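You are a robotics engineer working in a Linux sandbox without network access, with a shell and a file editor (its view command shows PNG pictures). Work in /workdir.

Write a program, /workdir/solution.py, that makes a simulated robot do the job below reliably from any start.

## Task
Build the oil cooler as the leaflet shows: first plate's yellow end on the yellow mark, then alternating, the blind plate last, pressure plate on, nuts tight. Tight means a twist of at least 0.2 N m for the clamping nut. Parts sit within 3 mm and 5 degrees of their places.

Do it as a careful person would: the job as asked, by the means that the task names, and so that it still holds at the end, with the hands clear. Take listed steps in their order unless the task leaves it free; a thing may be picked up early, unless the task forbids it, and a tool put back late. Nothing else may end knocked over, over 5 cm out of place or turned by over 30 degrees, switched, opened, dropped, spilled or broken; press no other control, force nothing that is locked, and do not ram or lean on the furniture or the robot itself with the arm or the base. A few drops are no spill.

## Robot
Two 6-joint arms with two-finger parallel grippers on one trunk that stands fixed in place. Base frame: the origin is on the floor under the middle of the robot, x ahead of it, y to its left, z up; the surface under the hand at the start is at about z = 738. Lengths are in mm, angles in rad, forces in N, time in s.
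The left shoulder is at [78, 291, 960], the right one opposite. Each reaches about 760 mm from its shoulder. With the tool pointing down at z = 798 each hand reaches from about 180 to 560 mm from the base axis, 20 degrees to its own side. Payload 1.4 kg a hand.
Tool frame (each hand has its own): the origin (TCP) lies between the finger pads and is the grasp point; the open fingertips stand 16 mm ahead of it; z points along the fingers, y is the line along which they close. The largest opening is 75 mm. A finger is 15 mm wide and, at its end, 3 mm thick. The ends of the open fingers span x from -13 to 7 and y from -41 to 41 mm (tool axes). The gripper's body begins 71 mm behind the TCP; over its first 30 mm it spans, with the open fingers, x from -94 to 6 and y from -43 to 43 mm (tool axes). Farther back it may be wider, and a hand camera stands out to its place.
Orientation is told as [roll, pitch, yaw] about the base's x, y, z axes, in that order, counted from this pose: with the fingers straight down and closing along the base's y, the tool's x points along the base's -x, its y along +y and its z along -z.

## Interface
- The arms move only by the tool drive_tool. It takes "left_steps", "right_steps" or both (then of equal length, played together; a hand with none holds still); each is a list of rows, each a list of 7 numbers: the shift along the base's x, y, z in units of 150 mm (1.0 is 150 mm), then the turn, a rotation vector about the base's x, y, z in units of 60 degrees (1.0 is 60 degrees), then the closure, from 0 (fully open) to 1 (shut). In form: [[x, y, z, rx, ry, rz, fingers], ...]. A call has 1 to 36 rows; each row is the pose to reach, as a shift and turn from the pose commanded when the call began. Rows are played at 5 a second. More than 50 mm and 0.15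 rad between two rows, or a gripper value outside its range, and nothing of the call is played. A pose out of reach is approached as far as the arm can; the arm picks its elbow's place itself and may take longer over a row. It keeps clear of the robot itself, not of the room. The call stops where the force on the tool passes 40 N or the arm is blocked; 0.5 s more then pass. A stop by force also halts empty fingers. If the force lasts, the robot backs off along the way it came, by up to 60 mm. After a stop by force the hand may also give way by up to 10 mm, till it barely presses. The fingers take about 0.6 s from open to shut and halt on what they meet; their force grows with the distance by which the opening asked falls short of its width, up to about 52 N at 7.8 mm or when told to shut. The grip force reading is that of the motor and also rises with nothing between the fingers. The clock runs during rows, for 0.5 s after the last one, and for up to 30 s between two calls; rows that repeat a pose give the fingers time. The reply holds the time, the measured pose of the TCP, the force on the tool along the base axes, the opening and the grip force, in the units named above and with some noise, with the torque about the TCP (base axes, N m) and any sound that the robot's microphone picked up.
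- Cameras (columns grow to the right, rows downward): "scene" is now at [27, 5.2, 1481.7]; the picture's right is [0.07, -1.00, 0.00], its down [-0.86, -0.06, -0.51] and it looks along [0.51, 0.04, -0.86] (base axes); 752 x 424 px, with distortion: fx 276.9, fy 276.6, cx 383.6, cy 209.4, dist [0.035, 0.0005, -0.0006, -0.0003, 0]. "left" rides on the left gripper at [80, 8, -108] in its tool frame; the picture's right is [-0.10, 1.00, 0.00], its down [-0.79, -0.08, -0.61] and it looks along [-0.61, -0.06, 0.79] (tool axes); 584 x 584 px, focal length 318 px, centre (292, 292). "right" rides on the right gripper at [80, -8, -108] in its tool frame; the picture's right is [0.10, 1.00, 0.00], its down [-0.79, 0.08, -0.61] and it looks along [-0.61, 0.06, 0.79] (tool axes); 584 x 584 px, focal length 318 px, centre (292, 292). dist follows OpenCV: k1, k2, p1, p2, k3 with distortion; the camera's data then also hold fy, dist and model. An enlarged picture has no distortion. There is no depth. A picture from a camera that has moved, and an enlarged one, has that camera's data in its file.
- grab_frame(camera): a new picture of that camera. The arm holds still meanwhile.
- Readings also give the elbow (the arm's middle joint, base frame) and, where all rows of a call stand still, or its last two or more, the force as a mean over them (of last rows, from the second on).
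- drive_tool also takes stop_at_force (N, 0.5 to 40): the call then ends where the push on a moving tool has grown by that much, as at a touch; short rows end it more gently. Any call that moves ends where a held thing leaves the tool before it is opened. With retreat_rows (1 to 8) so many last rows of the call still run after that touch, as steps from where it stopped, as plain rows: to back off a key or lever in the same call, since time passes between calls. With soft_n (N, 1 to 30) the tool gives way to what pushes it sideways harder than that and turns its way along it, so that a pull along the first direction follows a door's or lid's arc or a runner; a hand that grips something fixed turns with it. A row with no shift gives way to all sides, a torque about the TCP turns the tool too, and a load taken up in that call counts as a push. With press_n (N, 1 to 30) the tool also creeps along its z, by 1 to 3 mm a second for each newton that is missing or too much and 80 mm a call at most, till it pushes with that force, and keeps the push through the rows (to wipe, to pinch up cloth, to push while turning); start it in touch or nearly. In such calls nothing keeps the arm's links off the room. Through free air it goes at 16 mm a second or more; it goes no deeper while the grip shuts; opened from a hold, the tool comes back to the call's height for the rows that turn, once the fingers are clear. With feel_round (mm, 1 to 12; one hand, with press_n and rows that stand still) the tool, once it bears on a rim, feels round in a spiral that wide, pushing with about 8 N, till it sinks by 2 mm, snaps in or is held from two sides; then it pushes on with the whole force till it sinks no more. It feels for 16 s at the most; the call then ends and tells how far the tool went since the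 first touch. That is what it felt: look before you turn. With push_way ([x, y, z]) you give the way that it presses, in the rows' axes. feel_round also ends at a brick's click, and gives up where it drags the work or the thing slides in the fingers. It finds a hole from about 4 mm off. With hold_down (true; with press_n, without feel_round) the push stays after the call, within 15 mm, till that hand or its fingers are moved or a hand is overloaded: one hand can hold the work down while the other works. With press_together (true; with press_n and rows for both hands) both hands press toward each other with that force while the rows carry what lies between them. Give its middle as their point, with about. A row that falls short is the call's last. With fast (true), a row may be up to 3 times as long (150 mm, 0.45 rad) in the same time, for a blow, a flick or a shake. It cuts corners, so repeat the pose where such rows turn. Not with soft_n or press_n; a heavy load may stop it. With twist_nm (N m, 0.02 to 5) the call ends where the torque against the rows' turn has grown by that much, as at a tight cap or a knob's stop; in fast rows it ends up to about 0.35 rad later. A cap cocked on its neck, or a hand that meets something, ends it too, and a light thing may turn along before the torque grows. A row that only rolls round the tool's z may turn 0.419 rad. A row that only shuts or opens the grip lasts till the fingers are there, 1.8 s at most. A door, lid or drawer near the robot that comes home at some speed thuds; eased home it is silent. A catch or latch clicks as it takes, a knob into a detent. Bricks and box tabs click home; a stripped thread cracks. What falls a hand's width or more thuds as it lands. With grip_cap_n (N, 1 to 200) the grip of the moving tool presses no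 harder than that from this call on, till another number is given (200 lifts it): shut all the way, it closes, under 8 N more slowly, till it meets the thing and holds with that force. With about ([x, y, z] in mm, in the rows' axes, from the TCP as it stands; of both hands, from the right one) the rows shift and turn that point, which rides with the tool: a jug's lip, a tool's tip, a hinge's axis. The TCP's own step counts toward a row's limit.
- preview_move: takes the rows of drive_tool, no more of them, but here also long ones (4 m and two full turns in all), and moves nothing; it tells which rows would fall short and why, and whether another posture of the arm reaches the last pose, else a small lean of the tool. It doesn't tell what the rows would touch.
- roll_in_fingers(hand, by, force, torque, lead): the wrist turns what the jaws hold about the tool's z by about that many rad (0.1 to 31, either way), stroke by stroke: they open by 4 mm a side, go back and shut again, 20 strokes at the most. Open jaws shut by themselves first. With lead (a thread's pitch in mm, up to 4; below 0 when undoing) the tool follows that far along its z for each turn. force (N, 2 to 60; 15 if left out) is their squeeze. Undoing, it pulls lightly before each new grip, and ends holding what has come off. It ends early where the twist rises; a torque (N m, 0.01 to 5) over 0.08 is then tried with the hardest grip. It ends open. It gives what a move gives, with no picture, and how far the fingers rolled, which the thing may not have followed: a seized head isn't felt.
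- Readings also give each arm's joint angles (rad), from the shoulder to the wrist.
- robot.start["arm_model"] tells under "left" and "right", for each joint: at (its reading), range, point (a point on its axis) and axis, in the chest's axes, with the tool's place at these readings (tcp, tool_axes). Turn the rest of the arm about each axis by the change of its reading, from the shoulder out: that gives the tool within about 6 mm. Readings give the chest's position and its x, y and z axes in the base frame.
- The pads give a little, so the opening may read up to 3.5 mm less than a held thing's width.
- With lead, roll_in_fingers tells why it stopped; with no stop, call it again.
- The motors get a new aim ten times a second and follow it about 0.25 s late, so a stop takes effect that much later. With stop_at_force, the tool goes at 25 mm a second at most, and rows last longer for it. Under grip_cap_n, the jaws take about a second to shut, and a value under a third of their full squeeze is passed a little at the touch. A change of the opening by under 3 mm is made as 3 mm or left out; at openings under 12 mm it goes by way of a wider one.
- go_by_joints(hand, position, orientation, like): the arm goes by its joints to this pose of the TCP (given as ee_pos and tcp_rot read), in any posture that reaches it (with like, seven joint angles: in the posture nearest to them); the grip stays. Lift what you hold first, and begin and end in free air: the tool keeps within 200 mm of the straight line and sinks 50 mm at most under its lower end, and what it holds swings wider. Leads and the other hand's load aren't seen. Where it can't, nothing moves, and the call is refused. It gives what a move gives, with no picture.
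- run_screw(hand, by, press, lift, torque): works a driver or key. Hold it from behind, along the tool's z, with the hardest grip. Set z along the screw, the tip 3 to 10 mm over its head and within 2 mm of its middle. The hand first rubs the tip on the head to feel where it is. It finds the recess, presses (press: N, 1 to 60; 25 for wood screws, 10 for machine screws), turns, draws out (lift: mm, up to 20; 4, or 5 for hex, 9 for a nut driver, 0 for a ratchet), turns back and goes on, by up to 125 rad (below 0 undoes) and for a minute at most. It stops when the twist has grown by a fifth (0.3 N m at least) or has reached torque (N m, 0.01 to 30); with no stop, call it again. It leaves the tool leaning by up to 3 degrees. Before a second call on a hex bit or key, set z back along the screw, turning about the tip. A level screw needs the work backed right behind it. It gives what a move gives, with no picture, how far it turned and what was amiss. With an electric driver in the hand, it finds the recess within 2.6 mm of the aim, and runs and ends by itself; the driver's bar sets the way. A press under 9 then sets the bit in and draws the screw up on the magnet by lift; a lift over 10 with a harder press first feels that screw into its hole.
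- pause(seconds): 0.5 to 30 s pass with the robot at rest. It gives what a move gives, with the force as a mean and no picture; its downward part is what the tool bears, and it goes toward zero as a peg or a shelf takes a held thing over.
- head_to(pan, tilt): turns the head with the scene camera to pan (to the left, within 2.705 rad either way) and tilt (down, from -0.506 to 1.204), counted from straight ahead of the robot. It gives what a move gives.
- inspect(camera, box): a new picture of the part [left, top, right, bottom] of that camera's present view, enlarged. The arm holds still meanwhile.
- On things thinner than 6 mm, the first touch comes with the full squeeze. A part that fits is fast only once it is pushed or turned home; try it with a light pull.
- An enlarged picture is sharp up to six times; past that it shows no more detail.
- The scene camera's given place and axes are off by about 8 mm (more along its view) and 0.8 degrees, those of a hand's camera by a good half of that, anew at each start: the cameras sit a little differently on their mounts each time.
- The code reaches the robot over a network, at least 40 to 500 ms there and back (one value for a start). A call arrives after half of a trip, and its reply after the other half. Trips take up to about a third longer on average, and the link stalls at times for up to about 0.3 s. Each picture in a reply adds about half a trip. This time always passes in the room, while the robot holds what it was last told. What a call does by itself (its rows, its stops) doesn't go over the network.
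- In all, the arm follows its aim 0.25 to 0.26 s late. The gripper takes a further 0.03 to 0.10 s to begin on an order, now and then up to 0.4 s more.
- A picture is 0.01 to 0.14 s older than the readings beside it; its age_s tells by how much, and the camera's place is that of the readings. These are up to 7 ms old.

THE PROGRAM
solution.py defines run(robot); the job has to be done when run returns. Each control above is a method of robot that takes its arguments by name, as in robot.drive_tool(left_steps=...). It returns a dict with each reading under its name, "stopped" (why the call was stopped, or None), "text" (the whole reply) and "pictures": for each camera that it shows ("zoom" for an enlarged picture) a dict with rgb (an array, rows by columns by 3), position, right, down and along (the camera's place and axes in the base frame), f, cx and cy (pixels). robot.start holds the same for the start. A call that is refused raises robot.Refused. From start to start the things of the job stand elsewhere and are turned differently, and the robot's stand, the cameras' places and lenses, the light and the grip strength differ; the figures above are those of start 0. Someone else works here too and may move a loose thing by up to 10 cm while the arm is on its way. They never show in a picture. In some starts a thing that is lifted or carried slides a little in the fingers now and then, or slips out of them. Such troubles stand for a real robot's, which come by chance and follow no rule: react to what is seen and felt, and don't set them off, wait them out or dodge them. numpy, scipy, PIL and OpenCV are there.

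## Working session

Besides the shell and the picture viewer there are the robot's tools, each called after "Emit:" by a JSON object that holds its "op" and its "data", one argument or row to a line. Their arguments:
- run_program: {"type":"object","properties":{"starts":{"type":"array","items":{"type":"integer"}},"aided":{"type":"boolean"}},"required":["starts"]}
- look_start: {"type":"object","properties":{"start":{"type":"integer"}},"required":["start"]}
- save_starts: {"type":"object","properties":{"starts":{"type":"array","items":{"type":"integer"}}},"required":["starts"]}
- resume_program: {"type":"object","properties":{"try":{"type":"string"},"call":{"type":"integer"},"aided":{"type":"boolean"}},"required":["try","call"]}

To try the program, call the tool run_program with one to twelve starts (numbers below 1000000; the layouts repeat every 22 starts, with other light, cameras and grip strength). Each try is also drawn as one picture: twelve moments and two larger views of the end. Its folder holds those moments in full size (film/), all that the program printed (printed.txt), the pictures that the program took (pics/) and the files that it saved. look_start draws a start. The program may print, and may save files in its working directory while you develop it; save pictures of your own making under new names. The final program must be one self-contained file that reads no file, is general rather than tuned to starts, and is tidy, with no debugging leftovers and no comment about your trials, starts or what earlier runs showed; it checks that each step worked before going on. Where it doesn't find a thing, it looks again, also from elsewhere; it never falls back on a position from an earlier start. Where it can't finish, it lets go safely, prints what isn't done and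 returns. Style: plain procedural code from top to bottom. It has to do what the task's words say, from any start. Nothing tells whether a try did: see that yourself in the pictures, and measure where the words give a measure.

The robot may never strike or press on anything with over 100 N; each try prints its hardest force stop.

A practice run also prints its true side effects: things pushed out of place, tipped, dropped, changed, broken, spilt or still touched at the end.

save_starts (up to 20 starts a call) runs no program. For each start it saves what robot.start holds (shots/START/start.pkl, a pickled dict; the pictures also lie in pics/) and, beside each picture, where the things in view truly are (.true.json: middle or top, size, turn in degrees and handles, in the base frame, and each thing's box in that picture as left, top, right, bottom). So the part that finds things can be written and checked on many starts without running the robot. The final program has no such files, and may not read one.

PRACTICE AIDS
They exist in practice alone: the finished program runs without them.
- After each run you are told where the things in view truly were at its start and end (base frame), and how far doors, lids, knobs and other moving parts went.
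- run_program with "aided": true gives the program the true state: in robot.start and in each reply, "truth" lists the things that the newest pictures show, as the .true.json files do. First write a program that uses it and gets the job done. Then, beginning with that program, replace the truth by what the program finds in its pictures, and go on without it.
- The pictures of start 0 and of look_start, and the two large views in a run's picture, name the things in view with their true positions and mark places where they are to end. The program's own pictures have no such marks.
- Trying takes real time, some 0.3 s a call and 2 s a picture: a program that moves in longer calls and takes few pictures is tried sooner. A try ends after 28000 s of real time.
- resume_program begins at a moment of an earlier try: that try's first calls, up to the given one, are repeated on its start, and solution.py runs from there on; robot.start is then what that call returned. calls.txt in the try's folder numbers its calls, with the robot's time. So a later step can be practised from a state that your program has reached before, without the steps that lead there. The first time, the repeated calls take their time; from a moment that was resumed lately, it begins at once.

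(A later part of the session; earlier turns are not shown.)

```bash
cd /workdir && cat src/e_planning.py src/f_handling.py
```

```text
# ---------------------------------------------------------------- choosing grips

OUT_OF_REACH = 1000.0       # the least that a pose costs which the arm cannot take
FAILURE = 25.0              # what a grip costs more for each time that it has failed


def cheapest(ways, is_possible):
    """Of ways that begin with their cost, the cheapest one within reach that is possible, or None."""
    return next((way for way in sorted(ways, key=lambda way: way[0])
                 if way[0] < OUT_OF_REACH and is_possible(*way[1:])), None)


def block(T, low, high):
    """An obstacle: a box between two corners in the frame T."""
    return inv(T @ pose(np.add(low, high) / 2)), np.subtract(high, low) / 2


def obstacles(without=None):
    """The cooler as far as it is built, and the loose parts."""
    base = world["base"]
    blocks = [block(base, (-115, -55, -BASE_HEIGHT), (115, 55, -44)), block(base, (-110, -50, -44), (110, 50, 0))]
    blocks += [block(base, (x - 4, y - 4, 0), (x + 4, y + 4, PIN_HEIGHT)) for x, y in PINS]
    blocks += [block(base, (x - 4, y - 4, 0), (x + 4, y + 4, STUD_HEIGHT)) for x, y in STUDS]
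    placed = [(kind, part["pose"]) for kind, parts in world["parts"].items() for part in parts if part is not without]
    if world["top"]:
        placed.append((world["top"][0], base @ world["top"][1]))
    return blocks + [block(T, *corners) for kind, T in placed for corners in BODIES[kind]]


@functools.cache
def hand_points(hand, opening):
    """Points on the fingers, the gripper's body, the wrist and the camera, in the tool's frame."""
    points = []
    for up in np.arange(0, 80, 5.0):
        back = np.interp(up, [0, 6, 26, 41, 51, 66], [-4, -11, -28, -43, -54, -94])
        thick = np.interp(up, [0, 26, 63], [2, 7, 25])
        points += [(x, s * (opening / 2 + y), TIP - up) for x in np.linspace(back, 6, 2 + int((6 - back) / 8))
                   for y in np.linspace(0, thick, 2 + int(thick / 10)) for s in (1, -1)]
    points += itertools.product(np.linspace(-94, 6, 11), np.linspace(-50, 50, 11), (-65, -90))
    points += [(-44 + 38 * np.cos(a), 38 * np.sin(a), z) for a in np.arange(0, 6.2, 0.39) for z in range(-260, -90, 20)]
    points += itertools.product(range(9, 100, 10), 8 * SIDE[hand] + np.array([-13, 0, 13]), (-103, -129))
    return np.array(points, float)


def clearance(points, blocks):
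    beyond = [np.abs(apply(T, points)) - half for T, half in blocks]
    return min((norm(np.maximum(d, 0), axis=1) + np.minimum(d.max(1), 0)).min() for d in beyond)


def make_grip(spot, yaw, tilt, lean, width, slack, cost, final):
    """A way to hold a part: the tool's pose in the part's frame, with the higher fingertip at the spot's depth.

    A final grip leaves free what has to go onto the cooler; the others only serve to bring a part nearer."""
    upright = rz(yaw * DEG) @ rx(lean * DEG)
    R, opening = upright @ facing(0, tilt * DEG), width + slack
    tips = np.array(spot, float) - upright[:, 2] * opening / 2 * abs(np.tan(lean * DEG))
    lowest = tips[2] - np.abs(R[2, :2]) @ [5, opening / 2 + 2]
    tips += upright[:, 2] * max(0, 0.5 - PLATE_ON_RAILS - lowest)
    return dict(hold=pose(tips - R @ [1, 0, TIP], R), up=upright[:, 2], width=width * np.cos(lean * DEG),
                opening=opening, cost=cost, final=final)


GRIPS = {
    "plate": [make_grip((0, 0, -5), yaw, tilt, lean, 58, 12, abs(tilt + 20) / 10 + abs(lean), tilt < -8)
              for yaw in (0, 180) for tilt in (-31, -26, -20, -14, 0, 15) for lean in (0, 5, -5)]
    + [make_grip((x, 0, -2.5), yaw, tilt, 0, 58, 12, 30 + abs(tilt) / 10 + abs(x) / 10, False)
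       for x in (0, 25, -25) for yaw in (0, 180) for tilt in (-30, -15, 0, 15, 25)]
    + [make_grip((end * 91.7, y, -6), 90 - 90 * end, tilt, lean, 23.6, 7,
                 10 + abs(tilt + 10) / 10 + lean ** 2 / 20, False)
       for end in (1, -1) for y in (17.2, -17.2) for tilt in range(-20, 31, 10) for lean in range(-22, 23, 2)],
    "cover": [make_grip((0, 0, 9), yaw, tilt, 0, 14, 24, abs(tilt + 20) / 10, True)
              for yaw in (0, 180) for tilt in range(-45, 1, 5)]
    + [make_grip((0, 0, 9), yaw, tilt, 0, 40, 18, 10 + abs(tilt + 10) / 10, True)
       for yaw in (90, 270) for tilt in range(-40, 1, 10)],
    "nut": [make_grip((0, 0, -9), yaw, tilt, 0, 26, 14, abs(tilt + 15) / 5, True)
            for yaw in range(0, 360, 15) for tilt in (0, -8, -15, -22, -28, -34, -40)]}


def strain(hand, T):
    """What working at a pose costs: the arm is the less exact, the more it is stretched."""
    spare = spare_reach(hand, T)
    return OUT_OF_REACH - 10 * spare if spare < 0 else 8 * np.exp(-spare / 10)


def taking(hand, grip, T):
    """What it costs to take a part at T; a grip counts the more, the more often it has failed there."""
    tool = T @ grip["hold"]
    return strain(hand, tool) + FAILURE * sum(norm((tool - failed)[:3, 3]) < 12 for failed in arms[hand]["failed"])


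def is_clear(hand, grip, T, blocks, margin=4.0):
    """Whether the hand can come down on a part at T without touching anything else."""
    points = apply(T @ grip["hold"], hand_points(hand, grip["opening"]))
    corner, heights = world["clutter"]
    floor = world["table"] + sample(heights, (points[None, :, :2] - corner) / 2)[0]
    return (np.all(points[:, 2] > floor + margin - 6)
            and all(clearance(points + height * T[:3, :3] @ grip["up"], blocks) > margin for height in (0, 25)))


def has_room(kind, T, blocks):
    (left, near, bottom), (right, far, _) = BODIES[kind][0]
    underside = list(itertools.product(np.linspace(left, right, 20), np.linspace(near, far, 5), (bottom,)))
    return clearance(apply(T, underside), blocks) > 8


def over_seat(base, seat, height, roll=0.0):
    """A part's pose at a height over the base and above its seat, rolled about the base's long axis."""
    return base @ pose([*seat[:2, 3], height], rx(roll) @ seat[:3, :3])


def seating(hand, kind, hold, seats, height=None):
    """The cheapest way to bring a held part onto one of its seats: cost, seat, and the roll that the reach asks for."""
    above, rolls = {"plate": (PIN_HEIGHT + 10, range(-8, 9)), "cover": (PIN_HEIGHT + 16, range(-2, 3)),
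                    "nut": (STUD_HEIGHT + NUT_HEIGHT + 8, (0,))}[kind]
    ways = [(strain(hand, over_seat(world["base"], seat, height or above, roll * DEG) @ hold) + 0.6 * abs(roll),
             seat, roll * DEG) for seat in seats for roll in rolls]
    return min(ways, key=lambda way: way[0])


def plan(kind, parts, seats, margin):
    """The next move toward getting one of the parts onto a seat: part, hand, grip, and a place to put it down first
    if no hand can do it well in one go. None if there is no such move."""
    finals = [(grip["cost"] + seating(hand, kind, grip["hold"], seats)[0], hand, grip)
              for hand in SIDE for grip in GRIPS[kind] if grip["final"]]

    def direct(T, blocks):
        grips = [(cost + taking(hand, grip, T), hand, grip) for cost, hand, grip in finals if cost < OUT_OF_REACH]
        return cheapest(grips, lambda hand, grip: is_clear(hand, grip, T, blocks, margin))

    def is_possible(part, hand, grip, rest):
        return rest is None or all(is_clear(hand, grip, T, obstacles(part), margin) for T in (part["pose"], rest))

    ways = [(way[0] + norm((world["base"] - part["pose"])[:3, 3]) / 30, part, *way[1:], None) for part in parts
            if (way := direct(part["pose"], obstacles(part)))]
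    for part in parts if all(way[0] > 2 * FAILURE for way in ways) else ():
        blocks = obstacles(part)
        rests = [(way[0] + norm(gap(part["pose"], T) / [50, 50, 50, 1, 1, 1]), T)
                 for T in free_rests(kind, blocks) if (way := direct(T, blocks))]
        for hand, grip in itertools.product(SIDE, GRIPS[kind]):
            first = grip["cost"] + taking(hand, grip, part["pose"])
            if first < OUT_OF_REACH:
                ways += [(first + strain(hand, T @ grip["hold"]) + then, part, hand, grip, T) for then, T in rests]
    way = cheapest(ways, is_possible)
    return way and way[1:]


def plan_righting(nuts, margin):
    """A move that tips a fallen nut toward upright, or at least brings it to where a hand can do so; or None."""
    yaws, tilts, ways = np.arange(0, 360, 15) * DEG, np.arange(-42, 31, 12) * DEG, []

    def around(nut, yaw, tilt):
        R = facing(yaw, tilt)
        return pose(apply(nut, [0, 0, -KNURL_HEIGHT / 2]) - R @ [1, 0, TIP - 2], R)

    def grip_on(nut, yaw, tilt):
        return dict(hold=inv(nut) @ around(nut, yaw, tilt), up=nut[2, :3], width=26, opening=40, final=False)

    def tipping_place(hand, T, blocks):
        ends = tilts[[0, -1]]
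        places = [(sum(strain(hand, around(rest, yaw, end)) for end in ends) + norm((rest - T)[:3, 3]) / 100, rest, yaw)
                  for rest in world["rests"]["nut"] if has_room("nut", rest, blocks) for yaw in yaws]
        return cheapest(places, lambda rest, yaw: all(
            is_clear(hand, grip_on(rest, yaw, end), rest, blocks, margin + 3) for end in ends))

    for nut, hand in itertools.product(nuts, SIDE):
        T = nut["pose"]
        across = yaws if abs(T[2, 2]) > 0.99 else np.arctan2(T[1, 2], T[0, 2]) + np.array([0, np.pi])
        place = tipping_place(hand, T, obstacles(nut))
        for yaw, tilt, end in itertools.product(across, tilts, tilts) if place else ():
            grip = grip_on(T, yaw, tilt)
            rest = resting_nut(apply(place[1], [0, 0, -NUT_HEIGHT]), facing(place[2], end) @ grip["hold"][:3, :3].T)
            quarters = np.searchsorted([33, 112], tilt_of(rest) / DEG)       # of a turn, that it will settle at
            cost = place[0] + taking(hand, grip, T) + 100 * quarters + abs(tilt_of(rest) / DEG - 90 * quarters)
            ways.append((cost, nut, hand, grip, rest))
    way = cheapest(ways, lambda nut, hand, grip, _: is_clear(hand, grip, nut["pose"], obstacles(nut), margin))
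    return way and way[1:]


def next_move(kind, parts, seats):
    for margin in (4.0, 0.5):
        way = plan(kind, parts, seats, margin) or (kind == "nut" and plan_righting(parts, margin))
        if way:
            return way
    raise Missing(f"no {kind} was found that a hand can get at")


def free_rests(kind, blocks):
    """Poses where a part can be put down for a while: places that other parts have left."""
    return [T @ pose(R=rz(turn)) for T in world["rests"][kind] if has_room(kind, T, blocks)
            for turn in np.arange(0, 360, 45 if kind == "nut" else 180) * DEG]


# ---------------------------------------------------------------- handling the parts

def look_at_lying(hand, kind, T, radius):
    """The lying part near T as this hand's camera sees it."""
    pic, best = hand_picture(hand), (None, 0.6)
    for around in [raised(T, height) for height in (0, 6, -6)]:
        if best[1] < 0.8:
            found = [find_nut(pic, around, radius)] if kind == "nut" else find_lying(
                pic, kind, around, (radius, radius), np.arange(-9, 10, 3) * DEG, 2)
            best = max([best] + found, key=lambda part: part[1])
    note("lying", kind, best[0] is not None and gap(T, best[0]) * [1, 1, 1, 57, 57, 57], best[1])  #dbg
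    if best[0] is None:
        raise Trouble(f"the {kind} is not where it was")
    return best[0]


def look_at_nut(hand, T):
    """The pose of a nut near T, from its bore in an enlarged picture, and the quality of the fit."""
    camera = dict(arms[hand]["view"], pose=tool_pose(hand) @ arms[hand]["mount"])
    pic = hand_picture(hand, zoom_box(camera, T[:3, 3], 56))
    guesses = search_bores(pic, T, (14, 14), 2) + [raised(T, height) for height in (0, 2, -2, 4, -4)]
    return best_fit(pic, SHAPES["bore"], guesses, (5, 5, 5, 0.1, 0.1, 0.001))


def look_at_held(hand, kind, pic=None):
    """Measures how the part sits in the fingers; tells by how many mm its rim has moved there."""
    arm, tool = arms[hand], tool_pose(hand)
    if arm["opening"] < arm["grip"]["width"] - 5:
        raise Trouble(f"the {kind} has left the fingers")
    if kind == "nut" and not arm["grip"]["final"]:
        return 0.0
    if kind == "nut":
        T, quality = look_at_nut(hand, tool @ inv(arm["hold"]))
    else:
        pivot = pose([1, 0, TIP - 4])
        guesses = [tool @ pivot @ pose(shift, ry(turn * DEG)) @ inv(pivot) @ inv(arm["hold"])
                   for shift in ((0, 0, 0), (0, 0, 4), (7, 0, 0), (-7, 0, 0)) for turn in (0, 5, -5, 12, -12)]
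        T, quality = best_fit(pic or hand_picture(hand), SHAPES[kind], guesses, (5, 5, 5, 0.1, 0.1, 0.1))
    hold = inv(T) @ tool_pose(hand)
    change = gap(inv(arm["hold"]), inv(hold))
    note("held", kind, change * [1, 1, 1, 57, 57, 57], quality, arm["opening"])  #dbg
    trace("held", kind=kind, T=T, cam=tool_pose(hand) @ arm["mount"], tool=tool, q=quality)  #dbg
    if quality < 0.6:
        raise Unseen(f"the {kind} is not seen in the fingers")
    arm["hold"] = hold
    return norm(change[:3]) + (13 if kind == "nut" else 90) * norm(change[3:])


def look_at_base(pic, model):
    """The base's pose as a camera finds it from where it is now."""
    for hand, arm in arms.items():
        if arm["grip"]:
            corners = list(itertools.product(*zip(*BODIES[arm["taken"][0]][0])))
            pic = mask_out(pic, tool_pose(hand) @ inv(arm["hold"]), corners)
    guesses = [raised(world["base"], height) for height in (0, 4, -4, 8, -8)]
    base, quality = best_fit(pic, model, guesses, (6, 6, 4, 0.01, 0.01, 0.02), (10, 6, 4, 3, 2, 2))
    note("base", gap(world["base"], base) * [1, 1, 1, 57, 57, 57], quality)  #dbg
    trace("base", T=base, cam=pic["pose"], model=model, q=quality)  #dbg
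    if quality < 0.3 + 0.03 * norm(gap(world["base"], base)[:3]):
        raise Unseen("the base is not seen in its place")
    return base


def pick(hand, kind, part, grip):
    arm, T = arms[hand], part["pose"]
    park(OTHER[hand])
    arm["closure"] = 1 - grip["opening"] / 75
    arm["failed"].append(T @ grip["hold"])      # taken back once the fingers have closed on the part

    def above(height):
        return T @ pose(height * grip["up"]) @ grip["hold"]

    travel(hand, within_reach(hand, stepped_back(above(45), 25 * grip["final"]), T[:3, 3]), carry_height(kind))
    T = look_at_lying(hand, kind, T, 25)
    if spare_reach(hand, above(0)) < -4 or not is_clear(hand, grip, T, obstacles(part), -2):
        raise Trouble(f"the {kind} does not lie where this hand can take it")
    settle(hand, above(22), (2, 3, 1))
    T = look_at_lying(hand, kind, T, 8)
    for _ in range(4):
        settle(hand, above(11), (1.2, 2.5, 0.7))
        follow(hand, [above(7), above(3), above(0)])
        for _ in range(2):
            if miss(hand, above(0))[1] > 1.5:
                follow(hand, [above(0)])
        note("down", miss(hand, above(0)), spare_reach(hand, above(0)))  #dbg
        if np.all(miss(hand, above(0))[:2] < 3):
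            break
        move(hand, above(16))
    else:
        raise Trouble(f"the fingers did not get down beside the {kind}")
    set_fingers(hand, 0)
    note("shut", arm["opening"], grip["width"])  #dbg
    if not -4 < arm["opening"] - grip["width"] < 2.5:
        raise Trouble(f"the fingers did not close on the {kind}")
    arm.update(grip=grip, hold=inv(T) @ tool_pose(hand), load=WEIGHTS[kind], taken=(kind, T))
    arm["failed"].pop()
    world["parts"][kind] = [other for other in world["parts"][kind] if other is not part]
    move(hand, within_reach(hand, raised(tool_pose(hand), 20)), 7)
    look_at_held(hand, kind)


def stepped_back(tool, distance):
    """The tool's pose shifted level, toward its camera's side."""
    return pose(distance * unit(tool[:3, 0] * [1, 1, 0])) @ tool


def carry_height(kind):
    return world["base"][2, 3] + PIN_HEIGHT + (55 if kind == "cover" else 45)


def let_go(hand):
    arm = arms[hand]
    set_fingers(hand, arm["grip"]["opening"])
    arm.update(grip=None, load=0.0)


def rise(hand, height=None):
    """Draws the fingers out upward and lifts the hand to a height, or clear of the cooler's pins."""
    now = tool_pose(hand)
    lift = (height or carry_height("nut") - 12) - now[2, 3]
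    if lift > 8:
        out = pose(min(lift, 24) * unit([0, 0, 1] - now[2, 1] * now[:3, 1])) @ now
        path = between(now, out, 8) + between(out, raised(out, max(0, lift - 24)), 15)
        follow(hand, [within_reach(hand, T, T[:3, 3]) for T in path])


def put_down(hand, kind, T):
    """Carries the held part to T, close over the table if that way is free, and leaves it there."""
    arm, blocks = arms[hand], obstacles()
    now, over = tool_pose(hand) @ inv(arm["hold"]), raised(T, 30)
    free = norm(gap(now, over)[3:]) < 1 and all(
        has_room(kind, at, blocks) and is_clear(hand, arm["grip"], at, blocks, 8) for at in between(now, over, 15))
    travel(hand, within_reach(hand, over @ arm["hold"]), 0 if free else carry_height(kind))
    with contextlib.suppress(Unseen):
        look_at_held(hand, kind)
    settle(hand, raised(T, 14) @ arm["hold"], (3, 4, 1))
    follow(hand, [raised(T, height) @ arm["hold"] for height in (8, 4, 1, -2)])
    let_go(hand)
    rise(hand, T[2, 3] + 45)


def stack_part(hand, kind, seats):
    """Lowers the held plate or cover along the pins onto the stack."""
    arm, thickness = arms[hand], COVER_THICKNESS if kind == "cover" else PLATE_STEP / 2
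    _, seat, roll = seating(hand, kind, arm["hold"], seats)
    base, clear, stack = world["base"], PIN_HEIGHT + thickness, seat[2, 3] - thickness

    def tool_at(height):
        return over_seat(base, seat, height, roll) @ arm["hold"]

    for _ in range(4):
        aside = pose([-115 if kind == "cover" else -78, 0, 0]) @ stepped_back(tool_at(clear + 22), 60)
        travel(hand, within_reach(hand, aside), carry_height(kind))
        pic = hand_picture(hand)
        look_at_held(hand, kind, pic)
        base = look_at_base(pic, base_shape(world["top"]))
        move(hand, within_reach(hand, tool_at(clear + 14)))
        look_at_held(hand, kind)
        settle(hand, tool_at(clear + 5), (0.9, 2.5, 0.5))
        note("hover", miss(hand, tool_at(clear + 5)), spare_reach(hand, tool_at(clear + 5)), roll / DEG)  #dbg
        follow(hand, [tool_at(height) for height in clear - np.arange(0, 17, 4)])
        moved = look_at_held(hand, kind)
        note("on pins", moved, gap(over_seat(base, seat, clear - 16, roll), tool_pose(hand) @ inv(arm["hold"])) * [1, 1, 1, 57, 57, 57])  #dbg
        if moved < 5 and miss(hand, tool_at(clear - 16))[1] < 7:
            break
        move(hand, within_reach(hand, tool_at(clear + 14)))
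    else:
        raise Trouble(f"the {kind} does not go onto the pins")
    on_pins, roll = tool_at(clear - 16), seating(hand, kind, arm["hold"], [seat], seat[2, 3] + 8)[2]
    tips = apply(inv(base) @ tool_at(0), hand_points(hand, arm["grip"]["opening"]))[:, 2].min()
    lowest = max(stack + thickness - 3, stack + 1 - tips)
    follow(hand, between(on_pins, tool_at(lowest), 7))
    note("low", lowest - stack - thickness, miss(hand, tool_at(lowest)))  #dbg
    let_go(hand)
    rise(hand)
    move(hand, within_reach(hand, raised(stepped_back(tool_pose(hand), 70), 20)))
    if not is_seated(hand_picture(hand), kind, seat):
        raise Trouble(f"the {kind} is not in its seat")


def is_seated(pic, kind, seat):
    """Whether the picture shows the plate or cover in its seat; if so, it is the cooler's new top."""
    base = look_at_base(pic, base_shape((kind, seat), False))
    (T, quality), (_, turned) = [fit(pic, SHAPES[kind], base @ seat @ pose(R=rz(turn)), (5, 5, 5, 0.05, 0.05, 0.05),
                                     (8, 5, 3, 2, 2)) for turn in (0, np.pi)]
    off = gap(base @ seat, T)
    note("SEATED?", off * [1, 1, 1, 57, 57, 57], quality, turned, truth("plate", base[:3, 3] + [0, 0, 70]))  #dbg
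    trace("seated", kind=kind, T=T, cam=pic["pose"], q=quality)  #dbg
    seated = (quality > max(0.6, turned if kind == "plate" else 0)
              and norm(off[:2]) < 3 and abs(off[2]) < 2.5 and norm(off[3:]) < 3 * DEG)
    if seated:
        world["top"] = kind, nudge(seat, off * [1, 1, 0, 0, 0, 1]) if kind == "plate" else seat
    return seated
```

```bash
cd /workdir && cat src/g_nuts.py src/h_job.py src/z_debug.py
```

```text
# ---------------------------------------------------------------- the nuts

PITCH = 1.25
THREAD = 7.7                # how far a nut runs down its stud
NUT_OPENING = 40.0
SWEEP_STEP = 8 * DEG
TWIST = 0.3                 # N m: the 0.2 that make a nut tight, and the friction in the wrist


def set_nut_on(hand, seats):
    """Lowers the held nut until the stud's tip has gone into it."""
    arm, on_tip = arms[hand], STUD_HEIGHT + NUT_HEIGHT
    _, seat, _ = seating(hand, "nut", arm["hold"], seats)
    base, model = world["base"], base_shape(world["top"])

    def tool_at(height):
        return over_seat(base, seat, height) @ arm["hold"]

    travel(hand, within_reach(hand, tool_at(on_tip + 12)), carry_height("nut"))
    for _ in range(8):
        look_at_held(hand, "nut")
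        base = look_at_base(hand_picture(hand), model)
        nut = inv(base) @ tool_pose(hand) @ inv(arm["hold"])
        note("nut at", nut[:3, 3] - [*seat[:2, 3], on_tip], truth("nut", tool_pose(hand)[:3, 3]))  #dbg
        if nut[2, 3] < on_tip - 3 and norm((nut - seat)[:2, 3]) < 4:
            let_go(hand)
            return
        if nut[2, 3] < on_tip + 6:
            move(hand, raised(tool_pose(hand), on_tip + 8 - nut[2, 3]))
        settle(hand, tool_at(on_tip + 4), (0.8, 2, 0.7))
        follow(hand, [tool_at(on_tip - depth) for depth in (0, 3, 6, 9)])
    raise Trouble("the nut does not go onto its stud")


def around_nut(stud, yaw, tilt):
    R = facing(yaw, tilt)
    return pose(apply(world["base"], [*stud, COVER_TOP + 9]) - R @ [1, 0, TIP], R)


def widest_sweep(stud):
    """The hand that can turn the nut on a stud the farthest in one stroke, and its poses along that stroke."""
    best = None, []
    for tilt, hand in itertools.product(np.arange(-14, -39, -4) * DEG, SIDE):
        poses = [around_nut(stud, yaw, tilt) for yaw in np.arange(np.pi, -np.pi, -SWEEP_STEP)]
        for reached, stretch in itertools.groupby(poses, lambda T: spare_reach(hand, T) > 15):
            sweep = list(stretch)
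            if reached and len(sweep) > len(best[1]) + 1:
                best = hand, sweep
    if len(best[1]) < 4:
        raise Trouble("no hand can turn the nut")
    return best


def reach_around(hand, sweep, goal):
    """Brings the open fingers around a nut on its stud, to the pose of the sweep with this number."""
    middle = sweep[len(sweep) // 2]
    if norm(gap(middle, tool_pose(hand))[:3]) > 25:
        rise(OTHER[hand])
        park(OTHER[hand])
        rise(hand)
        arms[hand]["closure"] = 1 - NUT_OPENING / 75
        travel(hand, within_reach(hand, raised(middle, 28)), carry_height("nut"))
        settle(hand, raised(middle, 24), (2, 3, 1))
        move(hand, middle, 10)
    nearest = int(np.argmin([norm(gap(T, tool_pose(hand))[3:]) for T in sweep]))
    if nearest != goal:
        follow(hand, sweep[goal:nearest:2 * np.sign(nearest - goal)][::-1], fast=True)
    settle(hand, sweep[goal], (2, 2.5, 1), 3)


def turn_nut(hand, sweep, stops):
    """One clockwise stroke by these poses of the sweep, cut short once the nut has resisted three times.

    Tells how far it went, and the twist at each stop."""
    arm, twists = arms[hand], []
    reach_around(hand, sweep, stops[0])
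    set_fingers(hand, 0)
    if not 22.5 < arm["opening"] < 28.5:
        raise Trouble("the fingers did not close on the nut")
    start = heading(tool_pose(hand))
    try:
        for first, last in itertools.pairwise(stops):
            follow(hand, sweep[first + 1:last + 1])
            twists.append(arm["torque"][2])
            if sum(twist > TWIST for twist in twists) == 3:
                break
    except Trouble as stop:
        if "left the tool" not in str(stop):        # which is how fingers that skid over the knurl are reported
            raise
    turned = (start - heading(tool_pose(hand)) + 1) % (2 * np.pi) - 1
    note("stroke", turned / DEG, np.array(twists), DBG["last"][hand + "_grasp_force"])  #dbg
    set_fingers(hand, NUT_OPENING)
    return turned, twists


def gap_under_nut(hand, stud):
    """How far the nut on a stud stands over the cover."""
    base = look_at_base(hand_picture(hand), base_shape(world["top"]))
    seat = base @ pose([*stud, COVER_TOP + NUT_HEIGHT])
    T, quality = look_at_nut(hand, raised(seat, 4))
    off = gap(seat, T)
    note("GAP", off * [1, 1, 1, 57, 57, 57], quality, truth("nut", seat[:3, 3]))  #dbg
    if quality < 0.6 or norm(off[:2]) > 6:
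        raise Trouble("the nut is not seen on its stud")
    return off[2]


def run_nut_down(stud):
    """Turns a nut down until it is about to touch the cover."""
    (hand, sweep), gaps, resists = widest_sweep(stud), [np.inf] * 4, False
    while not gaps[-1] > gaps[-4] - 0.5:
        reach_around(hand, sweep, len(sweep) // 2)
        gaps.append(gap_under_nut(hand, stud))
        if gaps[-1] < (3 if resists else 1.8):
            return
        to_go = (min(gaps[-1], THREAD) - 0.7) / PITCH * 2 * np.pi
        for _ in range(40):
            turned, twists = turn_nut(hand, sweep, (0, min(int(to_go / SWEEP_STEP), len(sweep) - 1)))
            to_go, resists = to_go - turned, max(twists, default=TWIST) > 0.8 * TWIST
            if resists or to_go < 3 * SWEEP_STEP:
                break
    if gaps[-1] > 3:
        raise Trouble("the nut does not run down its stud")


def tighten_nut(stud):
    """Turns a nut until it is down on the cover and keeps resisting; tells whether it was tight already."""
    (hand, sweep), twists = widest_sweep(stud), []
    for _ in range(16):
        twists += turn_nut(hand, sweep, range(max(0, len(sweep) // 2 - 7), len(sweep), 2)[:8])[1]
        if sum(twist > TWIST for twist in twists[-6:]) >= 3 and gap_under_nut(hand, stud) < 3:
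            return max(twists[:2]) > TWIST
    raise Trouble("the nut does not get tight")


def tighten_nuts(attempt):
    """Goes round the nuts crosswise until all of them are found tight, since each of them eases the others."""
    for _ in range(4):
        if all([tighten_nut(stud) for stud in STUDS]):
            return
    raise Trouble("the nuts do not stay tight")


# ---------------------------------------------------------------- the job

def clear_hands():
    """Puts back what a hand still holds, and takes both hands away."""
    keep_readings(world["robot"].pause(seconds=0.5))
    for hand, arm in arms.items():
        if arm["grip"] and arm["opening"] > arm["grip"]["width"] - 5:
            with contextlib.suppress(Trouble):
                put_down(hand, *arm["taken"])
        arm.update(grip=None, load=0.0)
        if not is_parked(hand):
            set_fingers(hand, min(75, arm["opening"] + 10))
            rise(hand)
            park(hand)


def persist(step, *arguments):
    """Does a step. After any trouble it frees the hands, looks over the table anew and tries again."""
    for attempt in range(10):
        try:
            return step(*arguments, attempt)
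        except Trouble as trouble:
            print(f"Looking again: {trouble}.")
            note("TROUBLE", trouble, truth(""))  #dbg
            clear_hands()
            survey(by_hand=isinstance(trouble, Missing))
    raise Trouble("the step failed ten times")


def take(kind, blind, seats):
    """Gets a part into a hand that can bring it onto one of the seats, and tells which hand."""
    for _ in range(6):
        parts = [part for part in world["parts"][kind] if part["blind"] == blind]
        part, hand, grip, rest = next_move(kind, parts, seats)
        note("PLAN", kind, seats[0][:3, 3], part["pose"], hand, grip["hold"], rest if rest is not None else "")  #dbg
        pick(hand, kind, part, grip)
        if rest is None:
            return hand
        put_down(hand, kind, rest)
        world["parts"][kind].append(dict(part, pose=rest))
        if kind == "nut":
            survey()
    raise Trouble(f"the {kind} did not come within reach")


def fit_plate(kind, blind, seats, attempt):
    if attempt:
        pic = scene_picture(world["base"][:3, 3] + [0, 0, 20], 380)
        if any(is_seated(pic, kind, seat) for seat in seats):
            return
    stack_part(take(kind, blind, seats), kind, seats)


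def fit_nut(stud, attempt):
    seats = [pose([*stud, COVER_TOP + NUT_HEIGHT], rz(turn * DEG)) for turn in range(0, 360, 15)]
    if stud not in world["studs taken"]:
        set_nut_on(take("nut", False, seats), seats)
    run_nut_down(stud)


def get_ready():
    for hand in SIDE:
        park(hand)
    find_base()
    calibrate()
    map_clutter(survey())
    plates, covers = [[part["pose"] for part in world["parts"][kind]] for kind in ("plate", "cover")]
    spots = [(A + B)[:2, 3] / 2 for A, B in itertools.combinations(plates, 2) if norm((A - B)[:2, 3]) < 100]
    spots += [apply(T, [x, 0, 0])[:2] for T in covers for x in (-70, 0, 70)]
    world["rests"] = dict(plate=plates, cover=covers, nut=[pose([*spot, world["table"] + NUT_HEIGHT]) for spot in spots])


def run(robot):
    begin(robot)
    steps = [("finding the parts", get_ready, ())]
    for k in range(9):
        seat = pose([0, 0, (k + 0.5) * PLATE_STEP], rz(k * np.pi))
        steps.append((f"channel plate {k + 1}" if k < 8 else "the blind plate", persist, (fit_plate, "plate", k == 8, [seat])))
    seats = [pose([0, 0, COVER_TOP], rz(turn)) for turn in (0, np.pi)]
    steps.append(("the pressure plate", persist, (fit_plate, "cover", False, seats)))
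    steps += [(f"nut {k + 1}", persist, (fit_nut, stud)) for k, stud in enumerate(STUDS)]
    steps.append(("tightening the nuts", persist, (tighten_nuts,)))
    steps = steps[resumed(robot):]  #dbg
    try:
        while steps:
            _, step, arguments = steps[0]
            step(*arguments)
            del steps[0]
            checkpoint(16 - len(steps))  #dbg
    except (Trouble, robot.Refused) as trouble:
        print(f"Stopped: {trouble}. Not done: {', '.join(step[0] for step in steps)}.")
    try:
        clear_hands()
    except (Trouble, robot.Refused) as trouble:
        print(f"The hands could not be taken away: {trouble}.")
    fetch_picture("scene"); note("FINAL", truth("plate"), truth("nut"))  #dbg

# ---- development only
import pickle, time, traceback
np.set_printoptions(suppress=True, linewidth=250, precision=2)
DBG = dict(calls=[], pics=[], trace=[], n=0, t0=time.time(), truth=None, last=None)
def fmt(a):
    if isinstance(a, (float, np.floating)): return "%.2f" % a
    if isinstance(a, np.ndarray) and a.shape == (4, 4): return str(np.r_[a[:3, 3], Rotation.from_matrix(a[:3, :3]).as_euler("xyz") / DEG])
    if isinstance(a, (list, tuple)): return "(" + ", ".join(fmt(b) for b in a) + ")"
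    return str(a)
def note(*a):
    with open("notes.txt", "a") as f: print("[c%d p%d %ds]" % (DBG["n"], len(DBG["pics"]) - 1, time.time() - DBG["t0"]), *[fmt(b) for b in a], file=f)
def trace(tag, **k): DBG["trace"].append(dict(tag=tag, call=DBG["n"], pic=len(DBG["pics"]) - 1, **k))
def checkpoint(name, **k):
    pickle.dump(({a: b for a, b in world.items() if a != "robot"}, arms, k), open("state_%s.pkl" % name, "wb")); note("CHECKPOINT", name)
def restore(robot, path):
    w, a, k = pickle.load(open(path, "rb")); world.update(w, robot=robot); arms.update(a); return k
RESUME = None
_begin = begin
def begin(robot):
    if RESUME is None: _begin(robot)
def resumed(robot):
    if RESUME is None: return 0
    restore(robot, "/workdir/runs/%s/state_%d.pkl" % RESUME[:2]); DBG["n"] = RESUME[2]; return RESUME[1]
def truth(name, near=None):
    t = [x for x in DBG["truth"] or [] if name in x["name"]]
    if near is not None and t: t = [min(t, key=lambda x: norm(np.array(x["centre"]) - near))]
    return [(x["centre"], x["yaw"], x["tilt"]) for x in t]
class Spy:
    def __init__(self, robot): self.r = robot; self.start = robot.start; self.Refused = robot.Refused
    def __getattr__(self, name):
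        def call(**k):
            r = getattr(self.r, name)(**k); DBG["n"] += 1
            if r.get("truth"): DBG["truth"] = r["truth"]
            if "time_s" in r: DBG["last"] = r
            DBG["calls"].append((name, k, {a: b for a, b in r.items() if a != "pictures"}))
            if "sound" in r["text"] or "heard" in r["text"]: note("SOUND", [l for l in r["text"].split("\n") if "sound" in l or "heard" in l])
            for p in r.get("pictures", {}).values():
                DBG["pics"].append(dict(p, rgb=cv2.imencode(".jpg", p["rgb"][..., ::-1], [1, 96, cv2.IMWRITE_JPEG_SAMPLING_FACTOR, cv2.IMWRITE_JPEG_SAMPLING_FACTOR_444])[1], cam=k.get("camera"), call=DBG["n"], truth=r.get("truth"), opening={h: a.get("opening") for h, a in arms.items()}))
            return r
        return call
_run = run
def run(robot):
    try: _run(Spy(robot))
    except Exception: note(traceback.format_exc()); print(traceback.format_exc()[-700:])
    note("END", DBG["last"] and DBG["last"]["time_s"])
    pickle.dump(dict(DBG, arms=arms, world={a: b for a, b in world.items() if a != "robot"}), open("dbg.pkl", "wb"))
```

```bash
cd /workdir; cat dev/sum.sh dev/n.sh dev/rep.py dev/w.py; cat dev/e14.py
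```

```text
#!/bin/bash
for d in /workdir/runs/$1*; do echo "== $d"; cat $d/printed.txt | cut -c1-200 | tail -${2:-6}; grep -E 'SOUND|MARGINAL|END|Error|force passed' $d/notes.txt | cut -c1-200; done
#!/bin/bash
# n.sh RUN from to : notes between call numbers
grep -E '^\[c' /workdir/runs/$1/notes.txt | awk -v a=$2 -v b=$3 '{n=substr($1,3)+0; if(n>=a&&n<=b)print}' | sed -E 's/  +/ /g' | cut -c1-${4:-200}
def rep(f,*pairs):
    f='/workdir/src/'+f if not f.startswith('/') else f
    s=open(f).read()
    for a,b in zip(pairs[::2],pairs[1::2]):
        assert s.count(a)==1,(s.count(a),a)
        s=s.replace(a,b)
    open(f,'w').write(s)
def repdef(f,name,new):
    import re
    f='/workdir/src/'+f
    s=open(f).read()
    m=re.search(r'^def '+name+r'\(.*?(?=^\S|\Z)(?<=\n\n)',s,re.S|re.M);assert m,name
    old=m.group(0);tail=old[len(old.rstrip('\n')):]
    open(f,'w').write(s[:m.start()]+(new.strip('\n')+tail if new else '')+s[m.end():])
# loads the solution's modules into one namespace for offline tests
import glob,pickle,time,sys
for f in sorted(glob.glob('/workdir/src/[a-y]_*.py')): exec(compile(open(f).read(),f,'exec'))
from u import load,sheet
np.set_printoptions(suppress=True,linewidth=200,precision=2)
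def note(*a,**k): pass
def draw(pic,model,T,im=None,k=1):
    im=cv2.resize(pic['rgb'],None,fx=k,fy=k,interpolation=cv2.INTER_CUBIC) if im is None else im
    C=inv(pic['pose'])@T
    m=match(pic,model,C,2)
    if m:
      for u,f,w in zip(pixels(pic,apply(C,m[0])),m[2],m[3]):
        cv2.circle(im,tuple(int(x) for x in np.round(((u+.5)*k-.5)*4)),4,(0,255,0) if w>.5 and norm(u-f)<1 else (255,0,0),-1,cv2.LINE_AA,2)
    return im
def dbg(run):
    D=pickle.load(open(glob.glob('/workdir/runs/%s*/dbg.pkl'%run)[0] if 'start' not in run else '/workdir/runs/%s/dbg.pkl'%run,'rb'));return D
def rgb(D,i): return np.ascontiguousarray(cv2.imdecode(D['pics'][i]['rgb'],1)[...,::-1])
def trace(*a,**k): pass
def hpic(D,i):
    p=dict(D['pics'][i],rgb=rgb(D,i));h=p['cam']
    if h=='scene': return prepare(p,D['world']['scene']['pose'])
    arms.update(D['arms']);a=arms[h];a['play']=0;a['read']=camera_pose(p)@inv(a['given mount']);tool=tool_pose(h);a['opening']=p['opening'][h]
    return mask_gripper(prepare(p,tool@a['mount']),tool,p['opening'][h])

def run(robot):
    begin(robot)
    for hand in SIDE: park(hand)
    find_base(); calibrate()
    model, out, rng = base_shape(), [], np.random.default_rng(1)
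    DBG["out"] = out
    for hand, s in SIDE.items():
        base, arm = world["base"], arms[hand]
        goals = []
        while len(goals) < 60:
            q = rng.uniform([-0.5, -0.1, 0.45, 0.0, 0.8, -1.9], [0.95, 1.2, 2.1, 1.45, 2.3, 1.9])
            T = forward(hand, q)
            pts = apply(T, hand_points(hand, 75))
            P = apply(inv(T @ arm["mount"]), base[:3, 3])
            if not base[2, 3] + 105 < pts[:, 2].min() < base[2, 3] + 200 or T[0, 3] < 260 or s * T[1, 3] < -120 or spare_reach(hand, T) < 0: continue
            if P[2] < 150 or norm(P) > 430 or abs(P[0] / P[2]) > 0.55 or not -0.6 < P[1] / P[2] < -0.1 or T[2, 2] > -0.7: continue
            goals.append(q)
        now = joints(hand)
        while goals:
            now = goals.pop(int(np.argmin([norm(g - now) for g in goals])))
            travel(hand, forward(hand, now - [0.04, 0, 0, 0, 0, 0]), base[2, 3] + 140)
            follow(hand, [forward(hand, now - [d, 0, 0, 0, 0, 0]) for d in (0.03, 0.02, 0.012, 0.006, 0)])
            pic = hand_picture(hand)
            guesses = itertools.chain([base], (T for height in (0, -12, 12) for T in search(pic, model, raised(base, height), (50, 50), np.arange(-4, 5, 2) * DEG, 1, 2.5)))
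            T, quality = best_fit(pic, model, guesses, (30, 30, 30, 0.1, 0.1, 0.1), (16, 12, 8, 8, 5, 3, 2, 2))
            out.append(dict(hand=hand, q=inverse(hand, arm["read"])[0], seen=inv(pic["pose"]) @ T, quality=quality, J=DBG["last"][hand + "_joint angles"], elbow=DBG["last"][hand + "_elbow"]))
            note("V", hand, now, gap(base, T) * [1, 1, 1, 57, 57, 57], quality)
        park(hand)
```

```bash
cd /workdir && cat dev/t45.py; cat dev/t35.py; cat dev/t36.py; cat dev/show.py
```

```text
from t42 import *
def jac(hand,q):
    F=frames(hand,q);s=SIDE[hand];p=F[-1][:3,3]
    ax=[F[j+1][:3,k]*g for j,(k,g) in enumerate(((2,-s),(1,1),(1,1),(1,1),(0,s),(2,s)))]
    return np.array([np.r_[np.cross(a,p-F[j+1][:3,3])/1000,a] for j,a in enumerate(ax)]).T
def load31(run,hand):
    D=dbg(run);V=[v for v in D['out'] if v['hand']==hand and v['quality']>.8]
    for v in V: v['play']=-PLAY
    C=pickle.load(open('cal/%s.pkl'%run.replace('031','030'),'rb'))
    for v,p in zip([v for v in C['V'] if v['hand']==hand],(-1.7,-1.5,2.2,-2.4,2.4)): v['play']=p/1000;V.append(v)
    for v in V: v['J']=jac(hand,v['q']);v['tq']=-v['J'][2]
    return D,V
def fitmodel(D,V,hand,mode,cap0=.1):
    a=D['arms'][hand];B0=D['world']['base']
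    sp=np.array([15,15,15,.015]+[.04]*6+[5]*3+[.01]*3+[.015]*3+[.02]*3+[.03]*4+[.5,.5])
    def f(x):
        y=x*sp;B=nudge(B0,[*y[:3],0,0,y[3]]);M=nudge(a['given mount'],y[10:16]);out=[x];cap=cap0*np.exp(y[26]);lam=.02*np.exp(y[27]);f.g=[]
        for v in V:
            J=v['J'];E=y[16:22]
            d=J.T@np.linalg.solve(J@J.T+(lam**2 if 'dls' in mode else 0)*np.eye(6),E)
            g=min(1,cap/(np.abs(d).max()+1e-9)) if 'inf' in mode else min(1,cap/(norm(d)+1e-9)) if 'two' in mode else 1
            if 'clip' in mode: d=np.clip(d,-cap,cap)
            f.g.append(g)
            q=v['q']+y[4:10]+g*d+np.r_[v['play'],y[22:26]*v['tq'][1:5],0]
            out.append(gap(B,forward(hand,q)@M@v['seen'])/W)
        f.y=y;f.cap=cap;f.lam=lam;f.e=np.array(out[1:]);f.B=B
        return np.concatenate(out+[apply(M,t)/[1.2,.6,1.5] for t in a['fingers']])
    x0=np.zeros(28);x0[16]=.8;x0[20]=-1
    r=least_squares(f,x0,max_nfev=25);f(r.x);return f
if __name__=='__main__':
  for a in sys.argv[2:]:
    run,hand='031_start'+a[:-1],dict(l='left',r='right')[a[-1]];D,V=load31(run,hand)
    for mode in sys.argv[1].split(','):
        f=fitmodel(D,V,hand,mode)
        print(a,mode.ljust(8),'rms %.2f max %.1f cap %.3f lam %.3f gmin %.2f'%(np.sqrt((f.e**2).mean()),np.abs(f.e).max(),f.cap,f.lam,min(f.g)),'E',(f.y[16:22]*1000).round(0),'o',(f.y[4:10]*1000).round(0),'c',(f.y[22:26]*1000).round(0),'B',f.B[:3,3].round(0),flush=True)
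from w import *
import re
def corners(b): return list(itertools.product(*zip(*b)))
def height(pic,seat,T):
    eye,nut=apply(inv(seat),[pic['pose'][:3,3],T[:3,3]])
    ray=nut-eye; at=nut-ray*(nut[:2]@ray[:2])/(ray[:2]@ray[:2]); return at
ims=[]
for run in sys.argv[1:]:
    D=dbg(run);world.update(D['world']);B=world['base'];last=-99;n=0
    for i,p in enumerate(D['pics']):
        if p['cam']!='scene' or i<last+25 or p['f']<1200 or not p['truth']: continue
        nuts=[t for t in p['truth'] if 'nut' in t['name'] and t['centre'][2]>B[2,3]+40]
        if not nuts: continue
        pic=hpic(D,i)
        if norm(project(pic,B,[0,0,40])-[376,212])>190: continue
        last=i;n+=1
        if n>6: break
        m=mask_out(pic,B@pose([0,0,COVER_TOP]),corners(BODIES['cover'][1]))
        for s in STUDS: m=mask_out(m,B@pose([*s,COVER_TOP+NUT_HEIGHT]),corners(BODIES['nut'][0]))
        model=base_shape(('cover',pose([0,0,COVER_TOP])))
        base,q=best_fit(m,model,[raised(B,h) for h in (0,4,-4,8,-8)],(6,6,4,.01,.01,.02),(10,6,4,3,2,2))
        out=[];im=draw(m,model,base)
        for stud in STUDS:
            seat=base@pose([*stud,COVER_TOP+NUT_HEIGHT])
            T,qn=max((find_nut(pic,raised(seat,h),3) for h in (0,4,8)),key=lambda r:r[1])
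            tr=[t for t in nuts if norm(np.array(t['centre'][:2])-seat[:2,3])<20]
            out.append('%.2f %5.1f (%s)'%(qn,height(pic,seat,T)[2],'%d %4d'%(tr[0]['centre'][2],tr[0]['yaw']) if tr else '  none  '))
            im=draw(pic,nut_shape(pic,T),T,im)
        if n==1: ims.append(im)
        print(run[4:],i,'q %.2f'%q,gap(B,base)[:3].round(1),' | '.join(out))
sheet(ims,2,'a.png',1.0,sys.argv[1:])
import re,glob,sys,numpy as np
for d in sorted(sum([glob.glob('/workdir/runs/%s_*'%r) for r in sys.argv[1:]],[])):
    try: L=open(d+'/notes.txt').read().split('\n')
    except: continue
    out={'nut at':[], 'held':[], 'SEATED?':[]}
    for a,b in zip(L,L[1:]):
        m=re.match(r'\[c\d+ p(\d+) \d+s\] base \[(.*)\] ([\d.]+)',a)
        if m:
            v=np.array(m.group(2).split(),float);q=float(m.group(3))
            for k in out:
                if '] '+k in b: out[k].append((q-0.3-0.03*np.linalg.norm(v[:3]),q,int(m.group(1))))
    print(d[14:].ljust(12),' | '.join('%s: '%k+' '.join('%.2f(%.2f p%d)'%x for x in sorted(v)[:2]) for k,v in out.items()))
from w import *
ims=[];lab=[]
for a in sys.argv[1:-2]:
    run,I=a.split('=');D=dbg(run)
    for i in ([int(a) for a in I.split(',')] if ':' not in I else range(*[int(a) for a in I.split(':')])): ims.append(rgb(D,i));lab.append('%s %d'%(run[9:],i))
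sheet(ims,int(sys.argv[-2]),'a.png',float(sys.argv[-1]),lab)
```

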